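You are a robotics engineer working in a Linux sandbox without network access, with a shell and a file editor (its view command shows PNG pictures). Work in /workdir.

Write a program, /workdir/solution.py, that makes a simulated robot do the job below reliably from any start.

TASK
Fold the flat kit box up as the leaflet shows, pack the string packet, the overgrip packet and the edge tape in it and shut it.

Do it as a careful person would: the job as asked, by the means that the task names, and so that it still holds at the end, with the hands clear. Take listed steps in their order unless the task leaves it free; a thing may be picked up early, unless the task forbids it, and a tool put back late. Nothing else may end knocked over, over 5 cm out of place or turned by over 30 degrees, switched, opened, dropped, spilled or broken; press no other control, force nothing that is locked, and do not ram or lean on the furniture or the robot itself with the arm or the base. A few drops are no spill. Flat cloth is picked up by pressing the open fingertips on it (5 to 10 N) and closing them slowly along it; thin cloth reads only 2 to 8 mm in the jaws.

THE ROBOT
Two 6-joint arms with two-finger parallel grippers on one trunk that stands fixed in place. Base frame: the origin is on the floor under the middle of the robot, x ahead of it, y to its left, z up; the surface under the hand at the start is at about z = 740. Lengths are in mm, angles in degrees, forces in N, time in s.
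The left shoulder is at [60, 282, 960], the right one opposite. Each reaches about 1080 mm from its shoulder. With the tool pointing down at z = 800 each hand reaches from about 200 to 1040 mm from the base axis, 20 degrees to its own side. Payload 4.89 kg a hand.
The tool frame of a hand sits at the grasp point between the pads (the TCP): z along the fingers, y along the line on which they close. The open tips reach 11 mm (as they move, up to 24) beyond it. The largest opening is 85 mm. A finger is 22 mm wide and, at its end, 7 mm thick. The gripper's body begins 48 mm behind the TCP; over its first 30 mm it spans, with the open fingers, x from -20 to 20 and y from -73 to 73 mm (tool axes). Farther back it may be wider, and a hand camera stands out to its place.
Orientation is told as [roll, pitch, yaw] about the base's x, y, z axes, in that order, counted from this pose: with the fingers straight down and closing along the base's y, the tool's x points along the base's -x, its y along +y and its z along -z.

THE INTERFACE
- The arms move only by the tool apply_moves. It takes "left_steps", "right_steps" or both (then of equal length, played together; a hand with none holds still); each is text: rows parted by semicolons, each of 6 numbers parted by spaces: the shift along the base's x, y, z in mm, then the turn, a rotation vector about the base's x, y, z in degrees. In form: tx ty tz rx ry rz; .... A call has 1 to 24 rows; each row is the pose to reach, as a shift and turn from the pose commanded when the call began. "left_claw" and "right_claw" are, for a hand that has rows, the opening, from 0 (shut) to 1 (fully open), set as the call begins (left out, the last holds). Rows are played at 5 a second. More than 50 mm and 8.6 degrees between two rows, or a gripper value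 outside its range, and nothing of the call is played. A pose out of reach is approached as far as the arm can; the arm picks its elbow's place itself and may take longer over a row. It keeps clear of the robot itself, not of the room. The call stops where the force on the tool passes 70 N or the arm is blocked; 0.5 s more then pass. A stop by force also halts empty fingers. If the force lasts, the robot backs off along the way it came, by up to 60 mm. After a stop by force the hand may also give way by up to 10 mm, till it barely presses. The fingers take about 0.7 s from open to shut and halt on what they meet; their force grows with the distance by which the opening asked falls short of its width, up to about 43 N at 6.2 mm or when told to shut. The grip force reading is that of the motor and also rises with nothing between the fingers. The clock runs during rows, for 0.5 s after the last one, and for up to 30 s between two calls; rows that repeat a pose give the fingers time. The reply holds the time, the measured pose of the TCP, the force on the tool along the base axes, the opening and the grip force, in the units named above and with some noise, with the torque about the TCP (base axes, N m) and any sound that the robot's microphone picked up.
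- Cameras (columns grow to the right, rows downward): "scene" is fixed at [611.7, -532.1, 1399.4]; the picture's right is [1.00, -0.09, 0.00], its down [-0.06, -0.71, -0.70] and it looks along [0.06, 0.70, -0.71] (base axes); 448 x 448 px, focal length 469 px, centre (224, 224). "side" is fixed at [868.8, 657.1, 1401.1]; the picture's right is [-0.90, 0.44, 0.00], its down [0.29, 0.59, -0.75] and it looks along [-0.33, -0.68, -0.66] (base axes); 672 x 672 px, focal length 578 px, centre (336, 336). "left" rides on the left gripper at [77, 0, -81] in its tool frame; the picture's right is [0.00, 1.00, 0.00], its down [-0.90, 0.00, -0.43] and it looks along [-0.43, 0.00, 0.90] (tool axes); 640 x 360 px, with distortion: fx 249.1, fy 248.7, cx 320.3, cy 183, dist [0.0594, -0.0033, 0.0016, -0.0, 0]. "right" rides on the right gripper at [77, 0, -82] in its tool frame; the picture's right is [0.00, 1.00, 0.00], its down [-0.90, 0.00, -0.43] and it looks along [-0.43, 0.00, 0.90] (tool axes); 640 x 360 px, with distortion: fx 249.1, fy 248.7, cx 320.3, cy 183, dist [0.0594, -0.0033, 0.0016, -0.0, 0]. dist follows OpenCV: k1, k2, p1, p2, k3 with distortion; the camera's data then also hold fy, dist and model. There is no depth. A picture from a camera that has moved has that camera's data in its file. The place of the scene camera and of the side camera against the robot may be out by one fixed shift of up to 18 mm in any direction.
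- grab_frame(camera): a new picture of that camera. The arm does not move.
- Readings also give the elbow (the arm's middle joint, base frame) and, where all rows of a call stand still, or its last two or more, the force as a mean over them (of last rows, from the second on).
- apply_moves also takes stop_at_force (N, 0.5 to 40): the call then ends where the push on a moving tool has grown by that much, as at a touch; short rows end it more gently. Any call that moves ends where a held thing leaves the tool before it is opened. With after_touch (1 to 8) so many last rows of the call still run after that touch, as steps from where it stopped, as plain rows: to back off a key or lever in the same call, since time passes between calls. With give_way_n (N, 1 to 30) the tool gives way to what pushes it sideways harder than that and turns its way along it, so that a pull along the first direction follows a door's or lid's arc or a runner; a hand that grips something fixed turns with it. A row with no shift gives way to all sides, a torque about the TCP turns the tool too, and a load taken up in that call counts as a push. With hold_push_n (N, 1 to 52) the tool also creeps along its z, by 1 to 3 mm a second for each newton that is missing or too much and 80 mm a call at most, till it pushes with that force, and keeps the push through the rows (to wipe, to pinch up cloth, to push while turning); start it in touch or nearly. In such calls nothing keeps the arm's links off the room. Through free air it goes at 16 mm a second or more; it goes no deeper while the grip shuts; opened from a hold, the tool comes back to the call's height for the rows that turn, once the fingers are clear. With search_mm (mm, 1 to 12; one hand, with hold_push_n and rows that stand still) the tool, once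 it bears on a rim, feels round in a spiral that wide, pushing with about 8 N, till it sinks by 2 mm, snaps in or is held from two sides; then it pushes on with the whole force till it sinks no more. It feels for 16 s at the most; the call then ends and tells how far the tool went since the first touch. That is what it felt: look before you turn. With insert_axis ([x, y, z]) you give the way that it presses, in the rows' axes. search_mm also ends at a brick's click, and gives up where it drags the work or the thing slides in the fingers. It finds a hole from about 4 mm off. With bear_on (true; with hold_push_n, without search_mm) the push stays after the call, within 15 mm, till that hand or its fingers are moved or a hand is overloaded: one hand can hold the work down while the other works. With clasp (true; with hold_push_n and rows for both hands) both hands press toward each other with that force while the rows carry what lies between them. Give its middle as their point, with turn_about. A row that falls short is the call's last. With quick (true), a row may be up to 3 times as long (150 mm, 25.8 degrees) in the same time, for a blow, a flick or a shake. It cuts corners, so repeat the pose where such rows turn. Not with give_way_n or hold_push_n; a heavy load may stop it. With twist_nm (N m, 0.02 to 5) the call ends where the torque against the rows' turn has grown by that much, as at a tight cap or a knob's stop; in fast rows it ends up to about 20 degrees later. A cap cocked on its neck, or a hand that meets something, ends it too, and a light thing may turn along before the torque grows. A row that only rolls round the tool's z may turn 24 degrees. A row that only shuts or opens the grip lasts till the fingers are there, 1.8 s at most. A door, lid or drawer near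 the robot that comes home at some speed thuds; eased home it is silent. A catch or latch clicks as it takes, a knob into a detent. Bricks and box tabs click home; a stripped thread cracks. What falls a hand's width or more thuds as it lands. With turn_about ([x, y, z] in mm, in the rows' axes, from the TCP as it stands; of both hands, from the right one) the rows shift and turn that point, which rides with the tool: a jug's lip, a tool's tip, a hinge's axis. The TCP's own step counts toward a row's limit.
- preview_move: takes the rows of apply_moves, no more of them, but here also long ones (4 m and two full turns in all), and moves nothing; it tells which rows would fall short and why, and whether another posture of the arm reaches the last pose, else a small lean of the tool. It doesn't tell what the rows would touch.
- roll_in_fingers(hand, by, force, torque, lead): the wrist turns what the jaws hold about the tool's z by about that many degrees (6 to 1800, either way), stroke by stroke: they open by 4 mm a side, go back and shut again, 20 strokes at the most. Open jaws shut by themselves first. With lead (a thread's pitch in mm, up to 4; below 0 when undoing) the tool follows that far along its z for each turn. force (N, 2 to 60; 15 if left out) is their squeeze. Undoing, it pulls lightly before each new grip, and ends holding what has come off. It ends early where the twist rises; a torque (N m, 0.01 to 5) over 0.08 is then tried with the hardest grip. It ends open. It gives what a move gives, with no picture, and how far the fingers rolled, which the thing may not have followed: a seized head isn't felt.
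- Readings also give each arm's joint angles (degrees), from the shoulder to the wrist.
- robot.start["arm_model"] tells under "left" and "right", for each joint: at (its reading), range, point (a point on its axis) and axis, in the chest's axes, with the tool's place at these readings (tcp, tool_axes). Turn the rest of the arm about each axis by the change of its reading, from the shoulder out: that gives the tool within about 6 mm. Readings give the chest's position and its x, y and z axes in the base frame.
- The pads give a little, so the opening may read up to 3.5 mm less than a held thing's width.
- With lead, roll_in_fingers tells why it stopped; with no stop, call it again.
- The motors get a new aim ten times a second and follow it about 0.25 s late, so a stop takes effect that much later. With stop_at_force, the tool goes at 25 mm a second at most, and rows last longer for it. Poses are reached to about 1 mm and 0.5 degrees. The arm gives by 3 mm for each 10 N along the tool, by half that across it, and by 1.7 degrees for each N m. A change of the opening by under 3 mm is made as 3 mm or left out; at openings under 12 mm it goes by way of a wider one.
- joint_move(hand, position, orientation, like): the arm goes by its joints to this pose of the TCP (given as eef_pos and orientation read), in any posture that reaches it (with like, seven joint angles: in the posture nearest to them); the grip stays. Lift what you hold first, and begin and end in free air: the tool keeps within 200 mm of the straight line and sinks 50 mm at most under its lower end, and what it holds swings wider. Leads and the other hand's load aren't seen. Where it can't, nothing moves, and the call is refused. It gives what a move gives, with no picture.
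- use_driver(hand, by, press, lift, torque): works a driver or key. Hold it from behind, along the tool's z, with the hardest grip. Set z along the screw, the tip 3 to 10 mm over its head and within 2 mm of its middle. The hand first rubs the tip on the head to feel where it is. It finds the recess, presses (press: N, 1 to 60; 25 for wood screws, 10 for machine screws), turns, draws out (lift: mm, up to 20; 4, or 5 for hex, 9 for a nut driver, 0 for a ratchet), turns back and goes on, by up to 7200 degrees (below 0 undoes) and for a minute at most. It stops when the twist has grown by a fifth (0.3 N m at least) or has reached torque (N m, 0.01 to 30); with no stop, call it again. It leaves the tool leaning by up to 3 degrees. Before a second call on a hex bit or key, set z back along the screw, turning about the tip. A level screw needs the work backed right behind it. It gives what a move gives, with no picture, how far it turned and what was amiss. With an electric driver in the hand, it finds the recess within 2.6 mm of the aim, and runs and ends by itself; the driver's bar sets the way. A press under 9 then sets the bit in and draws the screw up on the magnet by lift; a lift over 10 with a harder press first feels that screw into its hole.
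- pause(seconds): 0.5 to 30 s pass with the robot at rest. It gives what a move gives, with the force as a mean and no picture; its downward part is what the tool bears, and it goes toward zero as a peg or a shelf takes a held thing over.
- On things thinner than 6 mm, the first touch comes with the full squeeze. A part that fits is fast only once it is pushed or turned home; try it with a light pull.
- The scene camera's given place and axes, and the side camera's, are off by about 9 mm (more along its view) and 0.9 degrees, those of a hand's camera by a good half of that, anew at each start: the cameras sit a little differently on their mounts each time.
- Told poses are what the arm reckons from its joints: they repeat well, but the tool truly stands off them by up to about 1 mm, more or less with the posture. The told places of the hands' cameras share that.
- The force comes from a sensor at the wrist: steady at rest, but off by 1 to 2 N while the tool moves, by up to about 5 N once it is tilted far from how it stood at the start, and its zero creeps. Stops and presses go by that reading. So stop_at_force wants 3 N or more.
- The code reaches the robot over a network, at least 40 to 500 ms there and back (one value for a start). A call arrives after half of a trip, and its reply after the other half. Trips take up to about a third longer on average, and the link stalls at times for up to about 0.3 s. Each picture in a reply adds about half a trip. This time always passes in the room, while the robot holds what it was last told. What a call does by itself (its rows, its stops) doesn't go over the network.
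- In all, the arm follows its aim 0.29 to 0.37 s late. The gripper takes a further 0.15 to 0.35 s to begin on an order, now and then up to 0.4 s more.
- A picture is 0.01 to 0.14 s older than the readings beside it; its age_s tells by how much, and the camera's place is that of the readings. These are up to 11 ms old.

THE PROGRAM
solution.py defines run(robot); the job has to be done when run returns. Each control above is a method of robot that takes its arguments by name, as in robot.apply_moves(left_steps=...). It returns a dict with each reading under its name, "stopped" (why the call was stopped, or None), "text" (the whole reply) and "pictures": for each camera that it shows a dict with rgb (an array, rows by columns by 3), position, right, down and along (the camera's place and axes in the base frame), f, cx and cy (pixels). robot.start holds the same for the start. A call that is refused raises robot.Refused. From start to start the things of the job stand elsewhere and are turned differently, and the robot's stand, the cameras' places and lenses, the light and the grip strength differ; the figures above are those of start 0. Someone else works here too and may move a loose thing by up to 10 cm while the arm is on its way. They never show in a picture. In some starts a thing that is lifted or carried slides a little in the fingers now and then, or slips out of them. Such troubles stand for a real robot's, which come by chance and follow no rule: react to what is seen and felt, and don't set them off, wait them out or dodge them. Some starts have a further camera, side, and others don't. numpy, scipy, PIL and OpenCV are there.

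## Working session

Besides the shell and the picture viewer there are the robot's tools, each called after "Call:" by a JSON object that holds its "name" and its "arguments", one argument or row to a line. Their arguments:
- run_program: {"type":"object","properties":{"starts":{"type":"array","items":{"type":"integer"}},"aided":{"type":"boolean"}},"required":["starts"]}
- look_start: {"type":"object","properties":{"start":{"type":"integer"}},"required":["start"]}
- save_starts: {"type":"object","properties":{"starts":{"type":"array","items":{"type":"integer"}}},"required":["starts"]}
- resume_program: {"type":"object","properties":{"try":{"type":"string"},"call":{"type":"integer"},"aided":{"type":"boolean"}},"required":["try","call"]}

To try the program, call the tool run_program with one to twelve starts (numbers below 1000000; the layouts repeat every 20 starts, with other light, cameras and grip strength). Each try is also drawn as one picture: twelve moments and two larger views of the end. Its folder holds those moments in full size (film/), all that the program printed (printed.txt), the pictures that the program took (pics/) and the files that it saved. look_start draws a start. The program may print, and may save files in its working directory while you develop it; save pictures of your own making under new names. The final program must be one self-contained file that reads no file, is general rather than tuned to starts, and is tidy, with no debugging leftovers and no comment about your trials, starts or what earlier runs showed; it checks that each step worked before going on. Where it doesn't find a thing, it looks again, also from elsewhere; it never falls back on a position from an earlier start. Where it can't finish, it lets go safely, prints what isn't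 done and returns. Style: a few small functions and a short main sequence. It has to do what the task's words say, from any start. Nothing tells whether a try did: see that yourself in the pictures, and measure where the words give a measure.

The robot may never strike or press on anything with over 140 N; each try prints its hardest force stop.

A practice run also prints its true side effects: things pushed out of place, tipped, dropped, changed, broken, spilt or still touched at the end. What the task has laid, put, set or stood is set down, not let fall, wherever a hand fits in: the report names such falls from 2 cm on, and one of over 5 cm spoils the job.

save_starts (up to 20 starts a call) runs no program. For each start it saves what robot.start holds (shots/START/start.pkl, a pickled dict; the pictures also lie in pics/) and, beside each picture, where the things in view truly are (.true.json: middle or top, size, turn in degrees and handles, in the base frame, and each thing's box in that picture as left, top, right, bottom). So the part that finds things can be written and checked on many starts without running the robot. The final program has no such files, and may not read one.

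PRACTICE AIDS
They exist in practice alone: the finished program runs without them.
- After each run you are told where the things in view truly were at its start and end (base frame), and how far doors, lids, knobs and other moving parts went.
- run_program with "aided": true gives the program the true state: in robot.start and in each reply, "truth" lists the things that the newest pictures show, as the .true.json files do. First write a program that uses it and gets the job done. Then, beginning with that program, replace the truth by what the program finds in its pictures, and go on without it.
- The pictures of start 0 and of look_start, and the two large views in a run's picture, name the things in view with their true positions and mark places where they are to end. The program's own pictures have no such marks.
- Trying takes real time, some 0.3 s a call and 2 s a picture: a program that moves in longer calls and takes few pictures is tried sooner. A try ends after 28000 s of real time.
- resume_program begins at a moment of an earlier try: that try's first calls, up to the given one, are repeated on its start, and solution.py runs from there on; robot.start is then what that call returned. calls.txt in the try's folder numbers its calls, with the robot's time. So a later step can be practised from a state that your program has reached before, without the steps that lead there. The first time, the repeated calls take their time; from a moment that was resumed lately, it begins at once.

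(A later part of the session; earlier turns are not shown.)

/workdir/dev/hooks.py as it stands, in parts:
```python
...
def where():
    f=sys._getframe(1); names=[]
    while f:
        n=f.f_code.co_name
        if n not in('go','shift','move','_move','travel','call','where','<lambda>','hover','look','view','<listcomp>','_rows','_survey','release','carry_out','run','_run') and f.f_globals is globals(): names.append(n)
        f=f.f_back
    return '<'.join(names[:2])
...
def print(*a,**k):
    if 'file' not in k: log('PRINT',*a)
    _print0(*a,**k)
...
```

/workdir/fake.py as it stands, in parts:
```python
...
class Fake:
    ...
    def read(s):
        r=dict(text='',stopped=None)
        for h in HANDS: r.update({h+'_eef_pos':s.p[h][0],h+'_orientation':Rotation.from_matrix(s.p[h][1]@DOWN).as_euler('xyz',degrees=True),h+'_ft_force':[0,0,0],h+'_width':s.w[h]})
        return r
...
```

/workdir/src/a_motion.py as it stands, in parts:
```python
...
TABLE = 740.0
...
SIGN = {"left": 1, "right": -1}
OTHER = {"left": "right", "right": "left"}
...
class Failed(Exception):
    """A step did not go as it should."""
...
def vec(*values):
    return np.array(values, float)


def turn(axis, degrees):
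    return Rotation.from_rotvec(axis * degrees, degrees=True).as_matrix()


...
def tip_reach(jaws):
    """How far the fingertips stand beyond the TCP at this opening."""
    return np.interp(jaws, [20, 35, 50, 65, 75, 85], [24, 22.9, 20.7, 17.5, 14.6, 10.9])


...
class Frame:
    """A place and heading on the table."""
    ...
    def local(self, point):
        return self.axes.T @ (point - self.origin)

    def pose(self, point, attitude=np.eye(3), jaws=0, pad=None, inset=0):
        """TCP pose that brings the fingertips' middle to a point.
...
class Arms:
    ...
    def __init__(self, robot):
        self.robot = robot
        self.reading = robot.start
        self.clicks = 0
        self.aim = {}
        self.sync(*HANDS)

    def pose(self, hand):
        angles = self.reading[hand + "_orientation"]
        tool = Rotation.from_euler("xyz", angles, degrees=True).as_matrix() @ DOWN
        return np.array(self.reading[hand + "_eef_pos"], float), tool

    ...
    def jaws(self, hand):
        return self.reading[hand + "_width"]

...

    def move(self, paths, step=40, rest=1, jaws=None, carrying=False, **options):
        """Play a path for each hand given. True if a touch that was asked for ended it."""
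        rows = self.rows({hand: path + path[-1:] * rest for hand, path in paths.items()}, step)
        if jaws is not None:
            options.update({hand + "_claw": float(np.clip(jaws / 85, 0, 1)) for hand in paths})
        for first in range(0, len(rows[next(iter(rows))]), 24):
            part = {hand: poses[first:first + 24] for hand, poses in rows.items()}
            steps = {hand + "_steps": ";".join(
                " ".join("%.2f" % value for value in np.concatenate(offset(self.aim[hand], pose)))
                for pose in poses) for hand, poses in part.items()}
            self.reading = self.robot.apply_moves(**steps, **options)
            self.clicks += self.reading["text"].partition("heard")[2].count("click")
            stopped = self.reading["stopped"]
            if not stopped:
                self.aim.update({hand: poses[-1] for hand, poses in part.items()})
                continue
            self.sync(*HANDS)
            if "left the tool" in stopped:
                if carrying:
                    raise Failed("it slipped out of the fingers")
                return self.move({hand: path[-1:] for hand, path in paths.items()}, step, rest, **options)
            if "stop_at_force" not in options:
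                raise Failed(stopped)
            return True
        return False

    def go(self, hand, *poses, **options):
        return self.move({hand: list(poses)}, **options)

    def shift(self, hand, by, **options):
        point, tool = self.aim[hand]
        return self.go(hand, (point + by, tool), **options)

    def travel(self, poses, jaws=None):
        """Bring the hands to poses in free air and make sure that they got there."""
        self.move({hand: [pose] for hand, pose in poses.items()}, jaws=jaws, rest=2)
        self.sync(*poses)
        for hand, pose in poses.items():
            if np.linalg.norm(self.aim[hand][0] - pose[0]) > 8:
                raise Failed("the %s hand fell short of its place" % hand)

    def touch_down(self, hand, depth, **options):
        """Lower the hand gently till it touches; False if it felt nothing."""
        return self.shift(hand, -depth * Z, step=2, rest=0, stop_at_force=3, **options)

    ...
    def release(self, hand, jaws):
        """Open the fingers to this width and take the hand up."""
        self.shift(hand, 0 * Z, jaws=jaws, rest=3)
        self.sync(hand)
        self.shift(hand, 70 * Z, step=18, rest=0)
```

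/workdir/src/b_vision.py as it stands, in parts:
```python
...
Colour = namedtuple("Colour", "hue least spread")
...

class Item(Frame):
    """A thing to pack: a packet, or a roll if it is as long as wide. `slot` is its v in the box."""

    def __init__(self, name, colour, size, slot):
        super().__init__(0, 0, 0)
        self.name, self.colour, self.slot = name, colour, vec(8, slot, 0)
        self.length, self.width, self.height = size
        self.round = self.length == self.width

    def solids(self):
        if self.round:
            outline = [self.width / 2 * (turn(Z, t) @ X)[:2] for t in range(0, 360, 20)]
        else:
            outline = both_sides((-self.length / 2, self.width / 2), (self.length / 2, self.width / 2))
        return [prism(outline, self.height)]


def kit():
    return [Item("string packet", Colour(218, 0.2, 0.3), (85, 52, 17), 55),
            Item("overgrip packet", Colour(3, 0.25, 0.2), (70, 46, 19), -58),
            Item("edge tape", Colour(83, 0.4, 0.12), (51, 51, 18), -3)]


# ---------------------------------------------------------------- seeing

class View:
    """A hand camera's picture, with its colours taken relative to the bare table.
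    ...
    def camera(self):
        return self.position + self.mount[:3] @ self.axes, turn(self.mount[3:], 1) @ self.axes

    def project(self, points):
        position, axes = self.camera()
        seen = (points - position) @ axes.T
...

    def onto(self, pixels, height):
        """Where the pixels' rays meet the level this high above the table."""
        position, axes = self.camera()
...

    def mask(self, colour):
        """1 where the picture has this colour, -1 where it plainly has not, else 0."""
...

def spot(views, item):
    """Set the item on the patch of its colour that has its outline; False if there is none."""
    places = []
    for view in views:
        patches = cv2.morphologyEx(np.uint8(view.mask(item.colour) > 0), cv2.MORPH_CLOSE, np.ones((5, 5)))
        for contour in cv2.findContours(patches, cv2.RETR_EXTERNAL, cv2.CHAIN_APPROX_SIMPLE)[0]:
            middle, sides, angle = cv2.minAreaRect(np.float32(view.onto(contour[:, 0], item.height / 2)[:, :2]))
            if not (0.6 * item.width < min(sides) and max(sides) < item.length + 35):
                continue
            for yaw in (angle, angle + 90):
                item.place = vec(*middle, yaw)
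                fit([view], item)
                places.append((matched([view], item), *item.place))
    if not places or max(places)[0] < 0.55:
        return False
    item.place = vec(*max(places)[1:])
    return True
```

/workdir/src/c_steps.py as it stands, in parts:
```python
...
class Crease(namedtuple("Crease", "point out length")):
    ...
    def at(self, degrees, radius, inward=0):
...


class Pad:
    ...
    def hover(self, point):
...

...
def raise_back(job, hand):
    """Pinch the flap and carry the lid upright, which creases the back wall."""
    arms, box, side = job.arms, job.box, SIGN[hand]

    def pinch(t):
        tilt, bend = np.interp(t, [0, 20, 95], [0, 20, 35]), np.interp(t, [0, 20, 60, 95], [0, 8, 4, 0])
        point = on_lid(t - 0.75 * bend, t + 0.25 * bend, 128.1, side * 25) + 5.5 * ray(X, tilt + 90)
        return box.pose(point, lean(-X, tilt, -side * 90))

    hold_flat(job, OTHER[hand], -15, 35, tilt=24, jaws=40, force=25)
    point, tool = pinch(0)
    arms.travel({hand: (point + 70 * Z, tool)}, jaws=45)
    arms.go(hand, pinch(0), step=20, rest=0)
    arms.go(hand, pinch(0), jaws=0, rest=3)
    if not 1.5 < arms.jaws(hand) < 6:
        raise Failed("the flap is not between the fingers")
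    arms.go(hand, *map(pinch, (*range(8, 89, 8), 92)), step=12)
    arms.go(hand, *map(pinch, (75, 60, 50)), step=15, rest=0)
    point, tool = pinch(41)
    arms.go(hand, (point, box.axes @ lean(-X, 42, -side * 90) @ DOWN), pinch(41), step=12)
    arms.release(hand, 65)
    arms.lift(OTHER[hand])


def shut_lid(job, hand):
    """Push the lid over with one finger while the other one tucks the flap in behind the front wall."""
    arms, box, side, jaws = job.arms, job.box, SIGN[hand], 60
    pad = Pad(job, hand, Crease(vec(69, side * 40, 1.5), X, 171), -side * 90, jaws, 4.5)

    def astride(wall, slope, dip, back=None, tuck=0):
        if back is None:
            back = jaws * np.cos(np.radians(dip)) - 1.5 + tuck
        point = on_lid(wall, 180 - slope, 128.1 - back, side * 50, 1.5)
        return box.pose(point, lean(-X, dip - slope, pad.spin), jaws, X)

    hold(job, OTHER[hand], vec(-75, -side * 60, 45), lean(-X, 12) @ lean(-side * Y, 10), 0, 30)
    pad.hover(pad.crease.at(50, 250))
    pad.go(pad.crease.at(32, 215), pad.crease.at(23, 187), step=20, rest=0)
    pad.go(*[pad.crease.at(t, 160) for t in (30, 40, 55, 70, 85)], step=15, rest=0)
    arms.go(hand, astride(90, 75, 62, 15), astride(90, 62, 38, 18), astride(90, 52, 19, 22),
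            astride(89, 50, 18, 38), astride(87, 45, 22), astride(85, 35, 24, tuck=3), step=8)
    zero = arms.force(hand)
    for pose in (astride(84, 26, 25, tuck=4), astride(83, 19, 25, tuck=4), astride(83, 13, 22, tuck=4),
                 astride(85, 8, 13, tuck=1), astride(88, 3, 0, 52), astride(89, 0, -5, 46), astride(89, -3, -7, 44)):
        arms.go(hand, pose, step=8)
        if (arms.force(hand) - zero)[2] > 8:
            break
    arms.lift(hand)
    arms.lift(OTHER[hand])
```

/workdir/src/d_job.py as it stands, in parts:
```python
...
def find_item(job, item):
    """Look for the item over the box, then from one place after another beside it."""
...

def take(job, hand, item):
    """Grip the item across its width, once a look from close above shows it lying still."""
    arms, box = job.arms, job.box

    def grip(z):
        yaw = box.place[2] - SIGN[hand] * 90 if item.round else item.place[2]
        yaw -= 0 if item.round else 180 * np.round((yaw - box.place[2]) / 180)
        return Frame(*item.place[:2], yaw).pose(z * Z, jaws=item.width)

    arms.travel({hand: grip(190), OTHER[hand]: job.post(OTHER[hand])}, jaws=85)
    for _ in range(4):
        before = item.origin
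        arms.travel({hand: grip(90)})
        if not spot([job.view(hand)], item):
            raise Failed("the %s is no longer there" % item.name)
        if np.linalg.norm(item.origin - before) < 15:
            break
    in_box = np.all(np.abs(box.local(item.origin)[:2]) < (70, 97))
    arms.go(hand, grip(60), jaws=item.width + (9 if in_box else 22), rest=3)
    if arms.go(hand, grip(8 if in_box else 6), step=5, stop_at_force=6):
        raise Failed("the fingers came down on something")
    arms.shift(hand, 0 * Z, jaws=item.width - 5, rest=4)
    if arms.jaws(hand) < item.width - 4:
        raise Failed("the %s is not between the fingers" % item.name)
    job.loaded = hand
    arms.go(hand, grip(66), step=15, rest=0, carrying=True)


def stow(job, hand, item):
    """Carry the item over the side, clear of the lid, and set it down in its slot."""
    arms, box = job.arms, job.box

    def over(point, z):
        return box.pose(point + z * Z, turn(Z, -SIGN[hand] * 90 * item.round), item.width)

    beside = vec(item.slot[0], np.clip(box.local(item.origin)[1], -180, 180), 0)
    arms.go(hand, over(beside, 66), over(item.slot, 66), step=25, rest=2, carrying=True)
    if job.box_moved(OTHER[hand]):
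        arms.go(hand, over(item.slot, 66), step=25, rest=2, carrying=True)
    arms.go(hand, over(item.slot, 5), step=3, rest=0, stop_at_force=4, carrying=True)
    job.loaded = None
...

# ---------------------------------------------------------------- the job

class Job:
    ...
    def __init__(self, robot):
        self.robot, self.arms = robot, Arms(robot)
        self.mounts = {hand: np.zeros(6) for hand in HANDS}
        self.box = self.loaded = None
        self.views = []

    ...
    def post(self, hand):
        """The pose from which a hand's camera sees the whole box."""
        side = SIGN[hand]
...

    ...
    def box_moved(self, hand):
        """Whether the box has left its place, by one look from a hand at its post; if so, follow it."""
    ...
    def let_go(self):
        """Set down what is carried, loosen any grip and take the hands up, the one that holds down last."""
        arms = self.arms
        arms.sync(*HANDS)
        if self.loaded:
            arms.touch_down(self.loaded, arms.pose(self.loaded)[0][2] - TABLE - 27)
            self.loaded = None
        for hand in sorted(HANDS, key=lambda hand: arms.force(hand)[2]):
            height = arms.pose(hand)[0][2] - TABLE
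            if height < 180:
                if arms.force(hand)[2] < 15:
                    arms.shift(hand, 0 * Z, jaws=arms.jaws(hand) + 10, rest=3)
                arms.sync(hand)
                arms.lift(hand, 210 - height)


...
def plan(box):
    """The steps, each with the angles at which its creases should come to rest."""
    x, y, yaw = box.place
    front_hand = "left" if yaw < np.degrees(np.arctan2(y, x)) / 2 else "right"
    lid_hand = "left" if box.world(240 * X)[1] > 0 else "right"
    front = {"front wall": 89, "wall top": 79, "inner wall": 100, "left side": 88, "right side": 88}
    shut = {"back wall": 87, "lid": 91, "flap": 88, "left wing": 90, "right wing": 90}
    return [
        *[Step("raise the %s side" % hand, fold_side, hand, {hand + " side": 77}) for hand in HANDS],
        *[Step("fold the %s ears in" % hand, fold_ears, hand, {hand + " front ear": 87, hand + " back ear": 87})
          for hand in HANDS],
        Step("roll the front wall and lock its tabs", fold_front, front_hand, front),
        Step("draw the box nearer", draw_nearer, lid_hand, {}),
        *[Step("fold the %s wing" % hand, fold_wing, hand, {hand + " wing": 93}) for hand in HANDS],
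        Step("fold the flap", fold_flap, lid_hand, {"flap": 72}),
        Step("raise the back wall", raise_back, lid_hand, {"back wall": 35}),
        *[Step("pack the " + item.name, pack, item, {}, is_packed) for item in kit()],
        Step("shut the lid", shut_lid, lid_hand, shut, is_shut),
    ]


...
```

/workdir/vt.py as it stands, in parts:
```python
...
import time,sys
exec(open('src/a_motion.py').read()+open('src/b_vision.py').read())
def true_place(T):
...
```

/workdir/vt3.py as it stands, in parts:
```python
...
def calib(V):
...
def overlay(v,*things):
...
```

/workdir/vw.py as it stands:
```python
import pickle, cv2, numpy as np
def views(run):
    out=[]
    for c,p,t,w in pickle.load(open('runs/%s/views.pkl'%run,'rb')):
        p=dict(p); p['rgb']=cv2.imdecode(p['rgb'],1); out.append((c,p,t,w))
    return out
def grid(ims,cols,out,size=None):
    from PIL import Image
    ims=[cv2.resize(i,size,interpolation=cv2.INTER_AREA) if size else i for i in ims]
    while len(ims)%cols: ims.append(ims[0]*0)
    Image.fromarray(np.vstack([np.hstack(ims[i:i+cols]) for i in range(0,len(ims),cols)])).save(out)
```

```bash
cd /workdir; cat > vt4.py <<'EOF'
from vt3 import *
ims=[]
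for run,name in (('032_start28',1),('032_start34',0),('032_start33',2)):
    V=views(run); M,W,box=calib(V); it=kit()[name]
    idx=[i for i,v in enumerate(V) if it.name in v[2] and v[2][it.name]['centre'][2]>750 and v[2][it.name]['centre'][2]<756]
    print([(i,V[i][0],V[i][3]) for i in idx[:6]])
    for i in idx[:3]:
        c,p,T,w=V[i]; v=View(p,M[c]); t=T[it.name]; it.place=vec(*t['centre'][:2],t['yaw']+90)
        x,y=v.project(it.origin).astype(int); x=np.clip(x,110,530); y=np.clip(y,80,280)
        im=overlay(v,it)[2*y-160:2*y+160,2*x-220:2*x+220]; m=cv2.resize(np.uint8(127+127*v.mask(it.colour)),None,fx=2,fy=2)[2*y-160:2*y+160,2*x-220:2*x+220]
        ims.append(np.vstack([im,cv2.resize(np.dstack([m]*3),(440,160))]))
grid(ims,3,'pics/t.png')
EOF
python3 vt4.py
```

```text
cal err [-1.    0.66  0.23] m 0.92 [0.92, 0.64, 0.99] [array([-2.3,  5.4,  6.8, -0.1,  0. ,  0. ]), array([-1. , -1.7, -2.8,  0.3,  0.1, -0.1])]
[(42, 'left', 'survey'), (43, 'right', 'survey'), (44, 'right', 'take<pack'), (45, 'left', 'survey'), (46, 'right', 'survey'), (47, 'right', 'take<pack')]
cal err [-1.69  0.82 -0.44] m 0.74 [0.74, 0.62, 0.99] [array([-0.1,  4.8,  7.7,  0. , -0.1, -0.3]), array([ 3.9,  4.5,  2.9, -0.4,  0.2, -0.1])]
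[(38, 'left', 'survey'), (39, 'right', 'survey'), (40, 'left', 'take<pack'), (41, 'left', 'survey'), (42, 'right', 'survey'), (43, 'left', 'take<pack')]
cal err [-1.06  0.19  0.14] m 0.93 [0.93, 0.62, 0.99] [array([ 0.7,  0.1, 11.9,  0.2, -0.4,  0.1]), array([-2.8, 11.1,  7.8, -0.1,  0.2,  0.3])]
[(49, 'left', 'survey'), (50, 'right', 'survey'), (51, 'left', 'box_moved<check_box'), (52, 'left', 'survey'), (53, 'right', 'survey')]
```

View /workdir/pics/t.png

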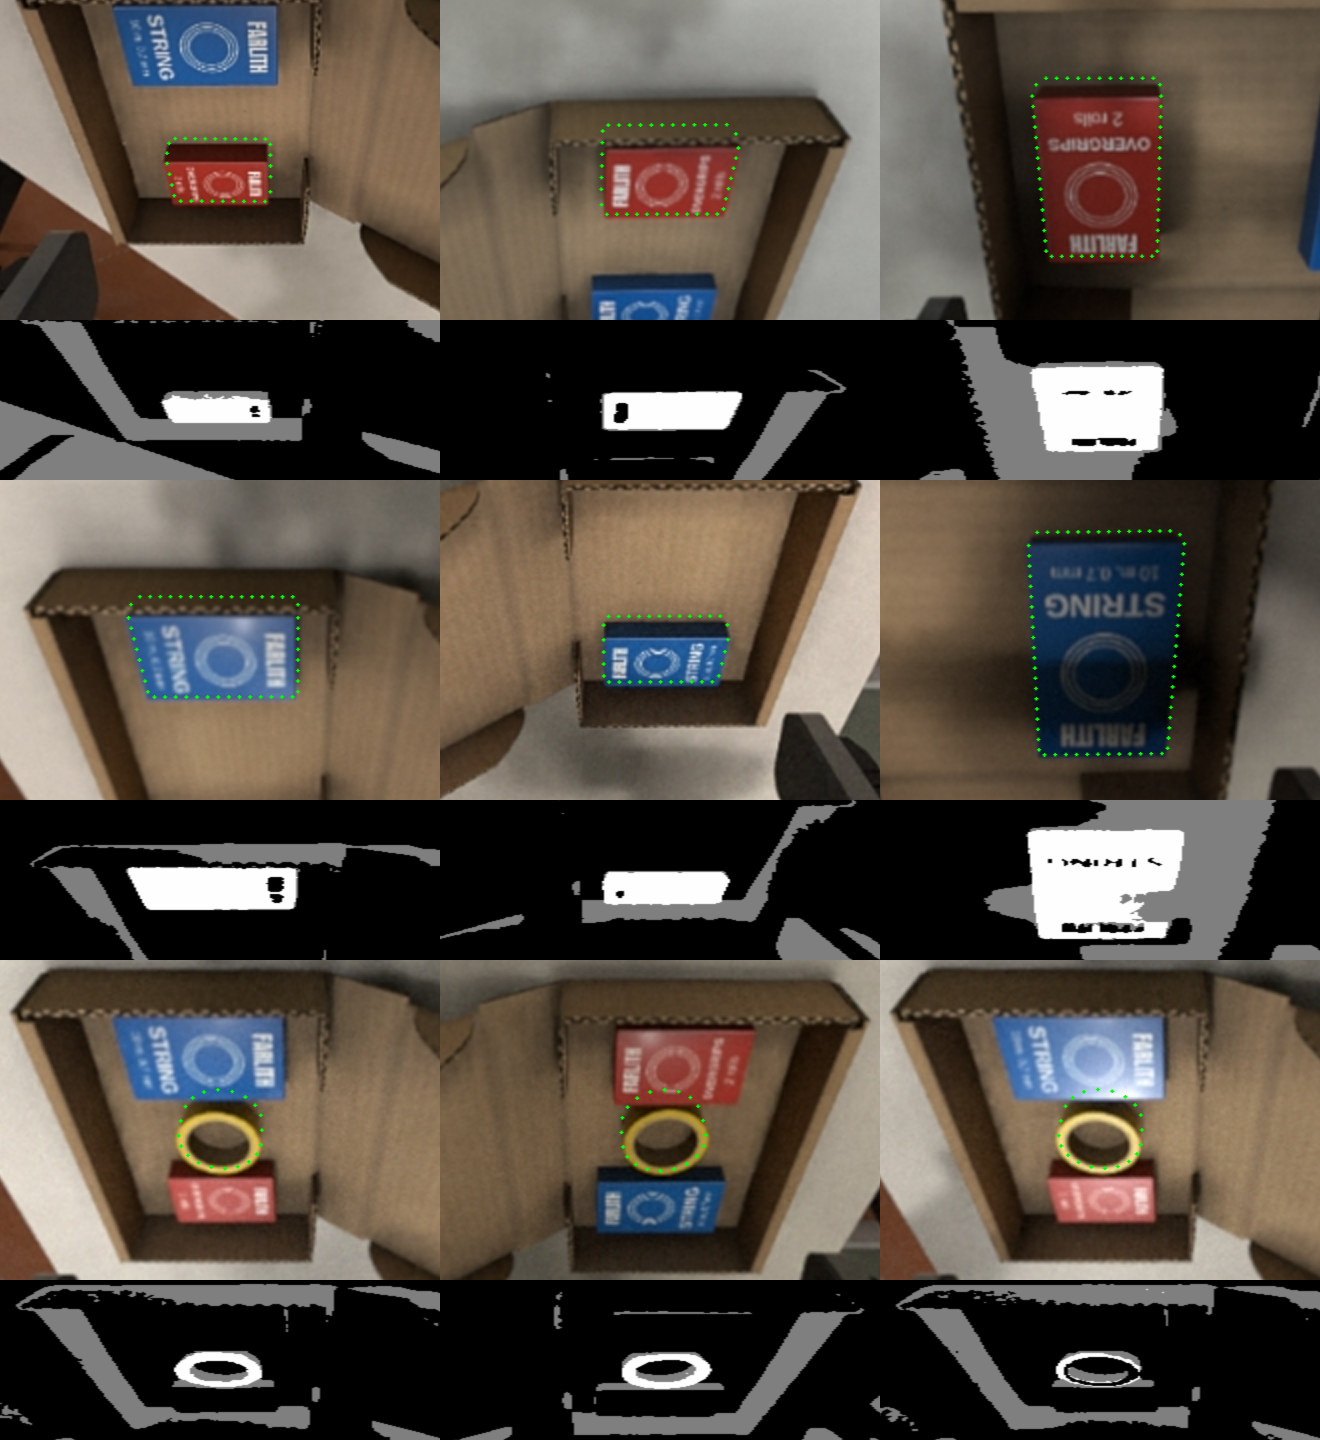

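```bash
cd /workdir; python3 - <<'EOF'
s=open('src/b_vision.py').read()
a=s.index('class Item(Frame)'); b=s.index('# ---------------------------------------------------------------- seeing')
s=s[:a]+'''class Item(Frame):
    """A thing to pack: a packet, or a roll if it is as long as wide. `slot` is its v in the box."""

    def __init__(self, name, colour, size, slot):
        super().__init__(0, 0, 0)
        self.name, self.colour, self.slot = name, colour, vec(8, slot, 0)
        self.length, self.width, self.height = size
        self.round = self.length == self.width


def kit():
    return [Item("string packet", Colour(218, 0.15, 0.3), (85, 52, 17), 53),
            Item("overgrip packet", Colour(3, 0.2, 0.2), (70, 46, 19), -56),
            Item("edge tape", Colour(83, 0.33, 0.08), (51, 51, 18), -3)]


'''+s[b:]
a=s.index('def spot(')
s=s[:a]+'''def patches(view, item):
    """The outlines of the patches of the item's colour, at the level of its top."""
    mask = cv2.morphologyEx(np.uint8(view.mask(item.colour) > 0), cv2.MORPH_CLOSE, np.ones((5, 5)))
    contours = cv2.findContours(mask, cv2.RETR_EXTERNAL, cv2.CHAIN_APPROX_SIMPLE)[0]
    return [np.float32(view.onto(cv2.convexHull(contour)[:, 0], item.height + 1)[:, :2])
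            for contour in contours if cv2.contourArea(contour) > 100]


def spot(views, item):
    """Set the item on a patch of its colour that has its size; False if there is none.

    A patch may take in side faces that look at the camera, so its far edges place the item.
    """
    size, found = vec(item.length, item.width), []
    for view in views:
        eye = view.camera()[0] - TABLE * Z
        for outline in patches(view, item):
            _, sides, angle = cv2.minAreaRect(outline)
            if cv2.contourArea(outline) < (0.7 if item.round else 0.85) * sides[0] * sides[1]:
                continue
            for yaw in (angle, angle + 90):
                axes = turn(Z, yaw)[:2, :2]
                spread = (outline - eye[:2]) @ axes
                low, high = spread.min(axis=0), spread.max(axis=0)
                flank = item.height * np.maximum(low, -high).clip(0) / eye[2]
                misfit = np.maximum(size - (high - low), high - low - size - flank - 2).max()
                middle = np.where(low > 0, high - size / 2, np.where(high < 0, low + size / 2, (low + high) / 2))
                if misfit < 7:
                    found.append((max(misfit, 0) + np.linalg.norm(middle) / 50, *(eye[:2] + axes @ middle), yaw))
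    if found:
        item.place = vec(*min(found)[1:])
    return bool(found)


'''
open('src/b_vision.py','w').write(s)

s=open('src/a_motion.py').read()
s=s.replace("        self.clicks = 0\n","        self.clicks = 0\n        self.carrier = None\n").replace("jaws=None, carrying=False, **options","jaws=None, **options").replace('''                if carrying:
                    raise''','''                if self.carrier in paths:
                    self.carrier = None
                    raise''')
open('src/a_motion.py','w').write(s)

s=open('src/d_job.py').read()
a=s.index('def take('); b=s.index('# ---------------------------------------------------------------- the job')
s=s[:a]+'''def take(job, hand, item):
    """Grip the item across its width, once a look from close above shows it lying still."""
    arms, box = job.arms, job.box

    def grip(z, back=0):
        yaw = -SIGN[hand] * 90 if item.round else (item.place[2] - box.place[2] + 90) % 180 - 90
        return Frame(*item.place[:2], box.place[2] + yaw).pose(vec(-back, 0, z), jaws=item.width)

    arms.travel({hand: grip(190), OTHER[hand]: job.post(OTHER[hand])}, jaws=85)
    for back in (0, 45, 0, 90):
        before = item.origin
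        arms.travel({hand: grip(95, back)})
        if spot([job.view(hand)], item) and np.linalg.norm(item.origin - before) < 15:
            break
    else:
        raise Failed("the %s is not where it was seen" % item.name)
    in_box = np.all(np.abs(box.local(item.origin)[:2]) < (70, 97))
    arms.go(hand, grip(62), jaws=item.width + (7 if in_box else 22), rest=3)
    if arms.go(hand, grip(11 if in_box else 6), step=5, stop_at_force=6):
        raise Failed("the fingers came down on something")
    arms.shift(hand, 0 * Z, jaws=item.width - 5, rest=4)
    if arms.jaws(hand) < item.width - 3.5:
        raise Failed("the %s is not between the fingers" % item.name)
    arms.carrier = hand
    arms.go(hand, grip(62), step=15, rest=0)


def stow(job, hand, item):
    """Carry the item over the side, clear of the lid, and set it down in its slot by feel."""
    arms, box = job.arms, job.box
    attitude = turn(Z, -SIGN[hand] * 90 * item.round)

    def over(point, z, nudge=0):
        return box.pose(point + attitude @ vec(nudge, 0, z), attitude, item.width)

    beside = vec(item.slot[0], np.clip(box.local(item.origin)[1], -180, 180), 0)
    arms.go(hand, over(beside, 62), over(item.slot, 62), step=25, rest=2)
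    if job.box_moved(OTHER[hand]):
        arms.go(hand, over(item.slot, 62), step=25, rest=2)
    for nudge in (0, 4, -4, 8, -8):
        arms.go(hand, over(item.slot, 62 if nudge == 0 else height + 8, nudge), step=5, rest=0)
        arms.go(hand, over(item.slot, 4, nudge), step=3.5, rest=0, stop_at_force=4)
        height = arms.pose(hand)[0][2] - TABLE - tip_reach(item.width)
        if height < 21:
            break
    arms.carrier = None
    arms.release(hand, item.width + 6)
    if height > 21:
        raise Failed("the %s rests on something" % item.name)


def pack(job, item):
    find_item(job, item)
    hand = "left" if job.box.local(item.origin)[1] > 0 else "right"
    take(job, hand, item)
    stow(job, hand, item)


def is_packed(job, item):
    """Seen in its slot, which is clear of where the wings and the flap come down."""
    if not spot(job.views, item):
        return False
    askew = 0 if item.round else (item.place[2] - job.box.place[2] + 90) % 180 - 90
    return abs(askew) < 10 and np.all(np.abs(job.box.local(item.origin) - item.slot)[:2] < (14, 8))


'''+s[b:]
s=s.replace("self.box = self.loaded = None","self.box = None").replace('''        if self.loaded:
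            arms.touch_down(self.loaded, arms.pose(self.loaded)[0][2] - TABLE - 27)
            self.loaded = None
''','''        hand, arms.carrier = arms.carrier, None
        if hand:
            arms.touch_down(hand, arms.pose(hand)[0][2] - TABLE - 25)
''')
s=s.replace('{"flap": 72}','{"flap": 64}')
open('src/d_job.py','w').write(s)

s=open('src/c_steps.py').read()
s=s.replace("arms.travel({hand: (point + 70 * Z, tool)}, jaws=45)","arms.travel({hand: (point + 70 * Z, tool)}, jaws=60)")
s=s.replace('''    pad.hover(pad.crease.at(50, 250))
    pad.go(pad.crease.at(32, 215), pad.crease.at(23, 187), step=20, rest=0)
    pad.go(*[pad.crease.at(t, 160) for t in (30, 40, 55, 70, 85)], step=15, rest=0)
''','''    ajar = box.angles["back wall"]
    pad.hover(pad.crease.at(ajar + 15, 250))
    pad.go(pad.crease.at(ajar - 3, 215), pad.crease.at(ajar - 12, 187), step=20, rest=0)
    pad.go(*[pad.crease.at(t, 160) for t in np.linspace(ajar - 5, 85, 5)], step=15, rest=0)
''').replace('''astride(89, -3, -7, 44)):''','''astride(89, -3, -7, 44),
                 astride(89, -5, -11, 44), astride(89, -7, -15, 44)):''')
open('src/c_steps.py','w').write(s)
EOF
cat > vt5.py <<'EOF'
from vt3 import *
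for run in sys.argv[1:]:
    V=views(run); M,W,box=calib(V)
    for it in kit():
        out=[]
        for i,(c,p,T,w) in enumerate(V):
            if i<34 or it.name not in T: continue
            t=T[it.name]; ok=spot([View(p,M[c])],it); z=t['centre'][2]
            if z>760 or not(ok or z>750 or 'take' in w): continue
            out.append('%d%s%s%s'%(i,w[0],'B' if z>750 else '','(%.0f,%.0f,%.0f)'%(*(box.axes[:2,:2].T@(it.place[:2]-t['centre'][:2])),0 if it.round else (it.place[2]-t['yaw'])%180-90) if ok else '-'))
        print('  ',it.name[:3],' '.join(out))
EOF
python3 vt5.py 032_start28 032_start34 032_start33 032_start35 | cut -c1-420
```

```text
cal err [-1.    0.66  0.23] m 0.92 [0.92, 0.64, 0.99] [array([-2.3,  5.4,  6.8, -0.1,  0. ,  0. ]), array([-1. , -1.7, -2.8,  0.3,  0.1, -0.1])]
   str 35s(-2,-3,0) 36t(1,0,-0) 38sB(-3,-3,-1) 39sB(-3,6,-1) 40tB- 41bB(-2,-2,-1) 42sB(-3,-4,-1) 43sB(-4,6,-1) 44tB(2,1,-0) 45sB(-2,-4,-0) 46sB(-3,6,-0) 47tB(2,1,-0) 48sB(-2,-4,-1) 49sB(-4,5,-0) 50tB(3,1,-0) 51sB(-3,-2,-0) 52sB(-4,5,-1)
   ove 36t- 40t(0,1,0) 42sB(-4,-3,0) 43sB(-2,3,1) 44tB(3,0,0) 45sB(-4,-4,0) 46sB(-2,3,1) 47tB(3,0,1) 48sB(-3,-4,0) 49sB(-2,3,0) 50tB(3,0,0) 51sB(-4,-3,1) 52sB(-2,3,0)
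   edg 36t- 40t(-2,1,0) 44t- 47t- 50t-
cal err [-1.69  0.82 -0.44] m 0.74 [0.74, 0.62, 0.99] [array([-0.1,  4.8,  7.7,  0. , -0.1, -0.3]), array([ 3.9,  4.5,  2.9, -0.4,  0.2, -0.1])]
   str 35s(-0,-3,-0) 36t(-1,-0,-1) 38sB(-1,-1,-0) 39sB(-1,7,-0) 40tB(1,-1,-1) 41sB(-2,-0,0) 42sB(-1,7,0) 43tB(1,-0,-0) 44sB(-1,-1,0) 45sB(-1,8,-0) 46tB(1,-0,-0) 47sB(-1,-1,0) 48sB(-0,7,0)
   ove 34s(-3,5,-0) 36t- 38s(-2,4,-0) 40t- 41s(-3,5,1) 43t- 44s(-3,5,-0) 46t- 47s(-3,6,-1)
   edg 36t- 40t(-24,30,0) 43t- 46t-
cal err [-1.06  0.19  0.14] m 0.93 [0.93, 0.62, 0.99] [array([ 0.7,  0.1, 11.9,  0.2, -0.4,  0.1]), array([-2.8, 11.1,  7.8, -0.1,  0.2,  0.3])]
   str 35s(-2,-5,-1) 36t(1,-0,-1) 38sB(-1,-2,0) 39sB(-3,5,1) 40tB- 41sB(-1,-2,-0) 42sB(-2,6,1) 43tB- 44bB(-1,-2,-1) 45sB(-1,-2,-0) 46sB(-2,5,-0) 47tB- 48bB(-1,-2,1) 49sB(-1,-5,-0) 50sB(-2,5,0) 51bB(-1,-3,-0) 52sB- 53sB-
   ove 34s(0,4,1) 36t- 38s(0,5,1) 40t(1,1,0) 41s(-0,2,-0) 43t(0,1,0) 45sB(-2,-7,-1) 46sB(-1,3,-1) 47tB- 48bB- 49sB(-2,-7,-0) 50sB(-1,1,0) 51bB(-2,-7,-1) 52sB- 53sB-
   edg 34s(-3,12,0) 36t- 38s(-4,11,0) 40t(-2,1,0) 41s(-5,12,0) 43t(-2,2,0) 44b(-2,10,0) 45s(-3,11,0) 47t(-1,-0,0) 49sB(-0,-3,0) 50sB(-2,4,0) 51bB(-1,-3,0) 52sB- 53sB-
cal err [0.14 0.39 0.39] m 0.68 [0.67, 0.64, 0.94] [array([-4.6,  2.3,  3.5, -0.1, -0.1,  0.6]), array([ 1.9,  2.4,  0.7, -0.4, -0.2,  0.5])]
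   str 35s(-2,-7,1) 38s(-2,-7,1) 39t(1,-2,1) 41sB(-1,-1,1) 42sB(-2,4,1) 43tB- 44bB(-2,-3,1) 45sB(-1,-2,0) 46sB(-1,7,1) 47fB(3,-2,1) 48fB- 49tB- 50sB(-1,-3,1) 51sB(-1,5,1) 52fB(3,-1,1) 53fB- 54tB- 55bB(-1,-1,1) 56sB(-1,-3,1) 57sB(-0,5,1) 58bB(-2,5,1) 59sB- 60sB-
   ove 34s(-0,4,-0) 37s(-1,4,0) 39t- 41s(-0,5,-1) 43t(0,1,1) 45sB(-1,-4,-1) 46sB(-1,2,1) 47fB- 48fB(-1,0,-0) 49tB- 50sB(-3,-4,1) 51sB(-2,3,-1) 52fB- 53fB(-1,1,-0) 54tB(-2,3,1) 55bB- 56sB(-2,-4,1) 57sB(-1,2,-1) 58bB(-2,3,0) 59sB- 60sB-
   edg 39t- 43t(-2,1,0) 48f(-0,1,0) 49t(-0,1,0) 53f(1,1,0) 54t(0,2,0) 56sB(-1,-0,0) 57sB(-2,4,0) 58bB(-2,4,0) 59sB- 60sB-
```

```bash
cd /workdir && ls && cat mk3 && wc -l src/*.py dev/hooks.py && cat src/a_motion.py
```

```text
chk.py
crop
dev
dev_029
fake.py
hand.py
kin.py
lg
mk
mk2
mk3
pics
runs
sec
shots
solution.py
src
start0
tools.py
vt.py
vt2.py
vt3.py
vt4.py
vt5.py
vw.py
#!/bin/bash
cd /workdir; ./mk2 src/a_motion.py src/b_vision.py src/c_steps.py src/d_job.py "$@"
  192 src/a_motion.py
  276 src/b_vision.py
  311 src/c_steps.py
  233 src/d_job.py
   81 dev/hooks.py
 1093 total
"""Fold the flat kit box, pack the two packets and the edge tape in it and shut it.

Places on the box are given in its own frame, in mm: u runs from the front wall to the
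lid, v to the left, z up from the table, and the origin is the middle of the floor.
"""
from collections import namedtuple
from contextlib import suppress

import cv2
import numpy as np
from scipy.optimize import least_squares
from scipy.spatial import ConvexHull
from scipy.spatial.transform import Rotation

TABLE = 740.0
X, Y, Z = np.eye(3)
DOWN = np.diag([-1.0, 1.0, -1.0])
HANDS = ("left", "right")
SIGN = {"left": 1, "right": -1}
OTHER = {"left": "right", "right": "left"}
BEAR = dict(bear_on=True, insert_axis=[0, 0, -1])


class Failed(Exception):
    """A step did not go as it should."""


# ---------------------------------------------------------------- geometry

def vec(*values):
    return np.array(values, float)


def turn(axis, degrees):
    return Rotation.from_rotvec(axis * degrees, degrees=True).as_matrix()


def lean(towards, degrees, spin=0):
    """Hand attitude: spun about the vertical, then its body tipped towards a direction."""
    return turn(np.cross(Z, towards), degrees) @ turn(Z, spin)


def ray(level, degrees):
    """The level direction raised by an angle."""
    return np.cos(np.radians(degrees)) * level + np.sin(np.radians(degrees)) * Z


def tip_reach(jaws):
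    """How far the fingertips stand beyond the TCP at this opening."""
    return np.interp(jaws, [20, 35, 50, 65, 75, 85], [24, 22.9, 20.7, 17.5, 14.6, 10.9])


def offset(start, end):
    """Shift and rotation vector (degrees) from one pose to another."""
    return end[0] - start[0], Rotation.from_matrix(end[1] @ start[1].T).as_rotvec(degrees=True)


class Frame:
    """A place and heading on the table."""

    def __init__(self, x, y, yaw):
        self.place = vec(x, y, yaw)

    @property
    def origin(self):
        return vec(*self.place[:2], TABLE)

    @property
    def axes(self):
        return turn(Z, self.place[2])

    def world(self, points):
        return self.origin + points @ self.axes.T

    def local(self, point):
        return self.axes.T @ (point - self.origin)

    def pose(self, point, attitude=np.eye(3), jaws=0, pad=None, inset=0):
        """TCP pose that brings the fingertips' middle to a point.

        With `pad`, a direction, it is the lower edge of the pad on that side instead;
        with `inset` it is the spot that far up from the tips.
        """
        tool = self.axes @ attitude @ DOWN
        tcp = self.origin + self.axes @ point - (tip_reach(jaws) - inset) * tool[:, 2]
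        if pad is not None:
            tcp -= np.sign(tool[:, 1] @ self.axes @ pad) * jaws / 2 * tool[:, 1]
        return tcp, tool


# ---------------------------------------------------------------- arms

class Arms:
    """Moves the hands through absolute poses and keeps the newest readings."""

    def __init__(self, robot):
        self.robot = robot
        self.reading = robot.start
        self.clicks = 0
        self.carrier = None
        self.aim = {}
        self.sync(*HANDS)

    def pose(self, hand):
        angles = self.reading[hand + "_orientation"]
        tool = Rotation.from_euler("xyz", angles, degrees=True).as_matrix() @ DOWN
        return np.array(self.reading[hand + "_eef_pos"], float), tool

    def force(self, hand):
        return np.array(self.reading[hand + "_ft_force"], float)

    def jaws(self, hand):
        return self.reading[hand + "_width"]

    def sync(self, *hands):
        """Count further moves from where the hands really are."""
        for hand in hands:
            self.aim[hand] = self.pose(hand)

    def rows(self, paths, step):
        """Cut the paths, played together, into rows that the robot accepts."""
        rows = {hand: [self.aim[hand]] for hand in paths}
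        for goals in zip(*paths.values()):
            legs = {hand: offset(rows[hand][-1], goal) for hand, goal in zip(paths, goals)}
            count = max(max(np.linalg.norm(shift) / step, np.linalg.norm(twist) / 8)
                        for shift, twist in legs.values())
            count = max(1, int(np.ceil(count - 1e-6)))
            for hand, (shift, twist) in legs.items():
                point, tool = rows[hand][-1]
                rows[hand] += [(point + shift * t, turn(twist, t) @ tool)
                               for t in np.arange(1, count + 1) / count]
        return {hand: poses[1:] for hand, poses in rows.items()}

    def move(self, paths, step=40, rest=1, jaws=None, **options):
        """Play a path for each hand given. True if a touch that was asked for ended it."""
        rows = self.rows({hand: path + path[-1:] * rest for hand, path in paths.items()}, step)
        if jaws is not None:
            options.update({hand + "_claw": float(np.clip(jaws / 85, 0, 1)) for hand in paths})
        for first in range(0, len(rows[next(iter(rows))]), 24):
            part = {hand: poses[first:first + 24] for hand, poses in rows.items()}
            steps = {hand + "_steps": ";".join(
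                " ".join("%.2f" % value for value in np.concatenate(offset(self.aim[hand], pose)))
                for pose in poses) for hand, poses in part.items()}
            self.reading = self.robot.apply_moves(**steps, **options)
            self.clicks += self.reading["text"].partition("heard")[2].count("click")
            stopped = self.reading["stopped"]
            if not stopped:
                self.aim.update({hand: poses[-1] for hand, poses in part.items()})
                continue
            self.sync(*HANDS)
            if "left the tool" in stopped:
                if self.carrier in paths:
                    self.carrier = None
                    raise Failed("it slipped out of the fingers")
                return self.move({hand: path[-1:] for hand, path in paths.items()}, step, rest, **options)
            if "stop_at_force" not in options:
                raise Failed(stopped)
            return True
        return False

    def go(self, hand, *poses, **options):
        return self.move({hand: list(poses)}, **options)

    def shift(self, hand, by, **options):
        point, tool = self.aim[hand]
        return self.go(hand, (point + by, tool), **options)

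    def travel(self, poses, jaws=None):
        """Bring the hands to poses in free air and make sure that they got there."""
        self.move({hand: [pose] for hand, pose in poses.items()}, jaws=jaws, rest=2)
        self.sync(*poses)
        for hand, pose in poses.items():
            if np.linalg.norm(self.aim[hand][0] - pose[0]) > 8:
                raise Failed("the %s hand fell short of its place" % hand)

    def touch_down(self, hand, depth, **options):
        """Lower the hand gently till it touches; False if it felt nothing."""
        return self.shift(hand, -depth * Z, step=2, rest=0, stop_at_force=3, **options)

    def lift(self, hand, height=75):
        """Ease the hand off what it bears on and take it straight up."""
        self.shift(hand, 20 * Z, step=7)
        self.sync(hand)
        self.shift(hand, (height - 20) * Z, rest=0)

    def release(self, hand, jaws):
        """Open the fingers to this width and take the hand up."""
        self.shift(hand, 0 * Z, jaws=jaws, rest=3)
        self.sync(hand)
        self.shift(hand, 70 * Z, step=18, rest=0)
```

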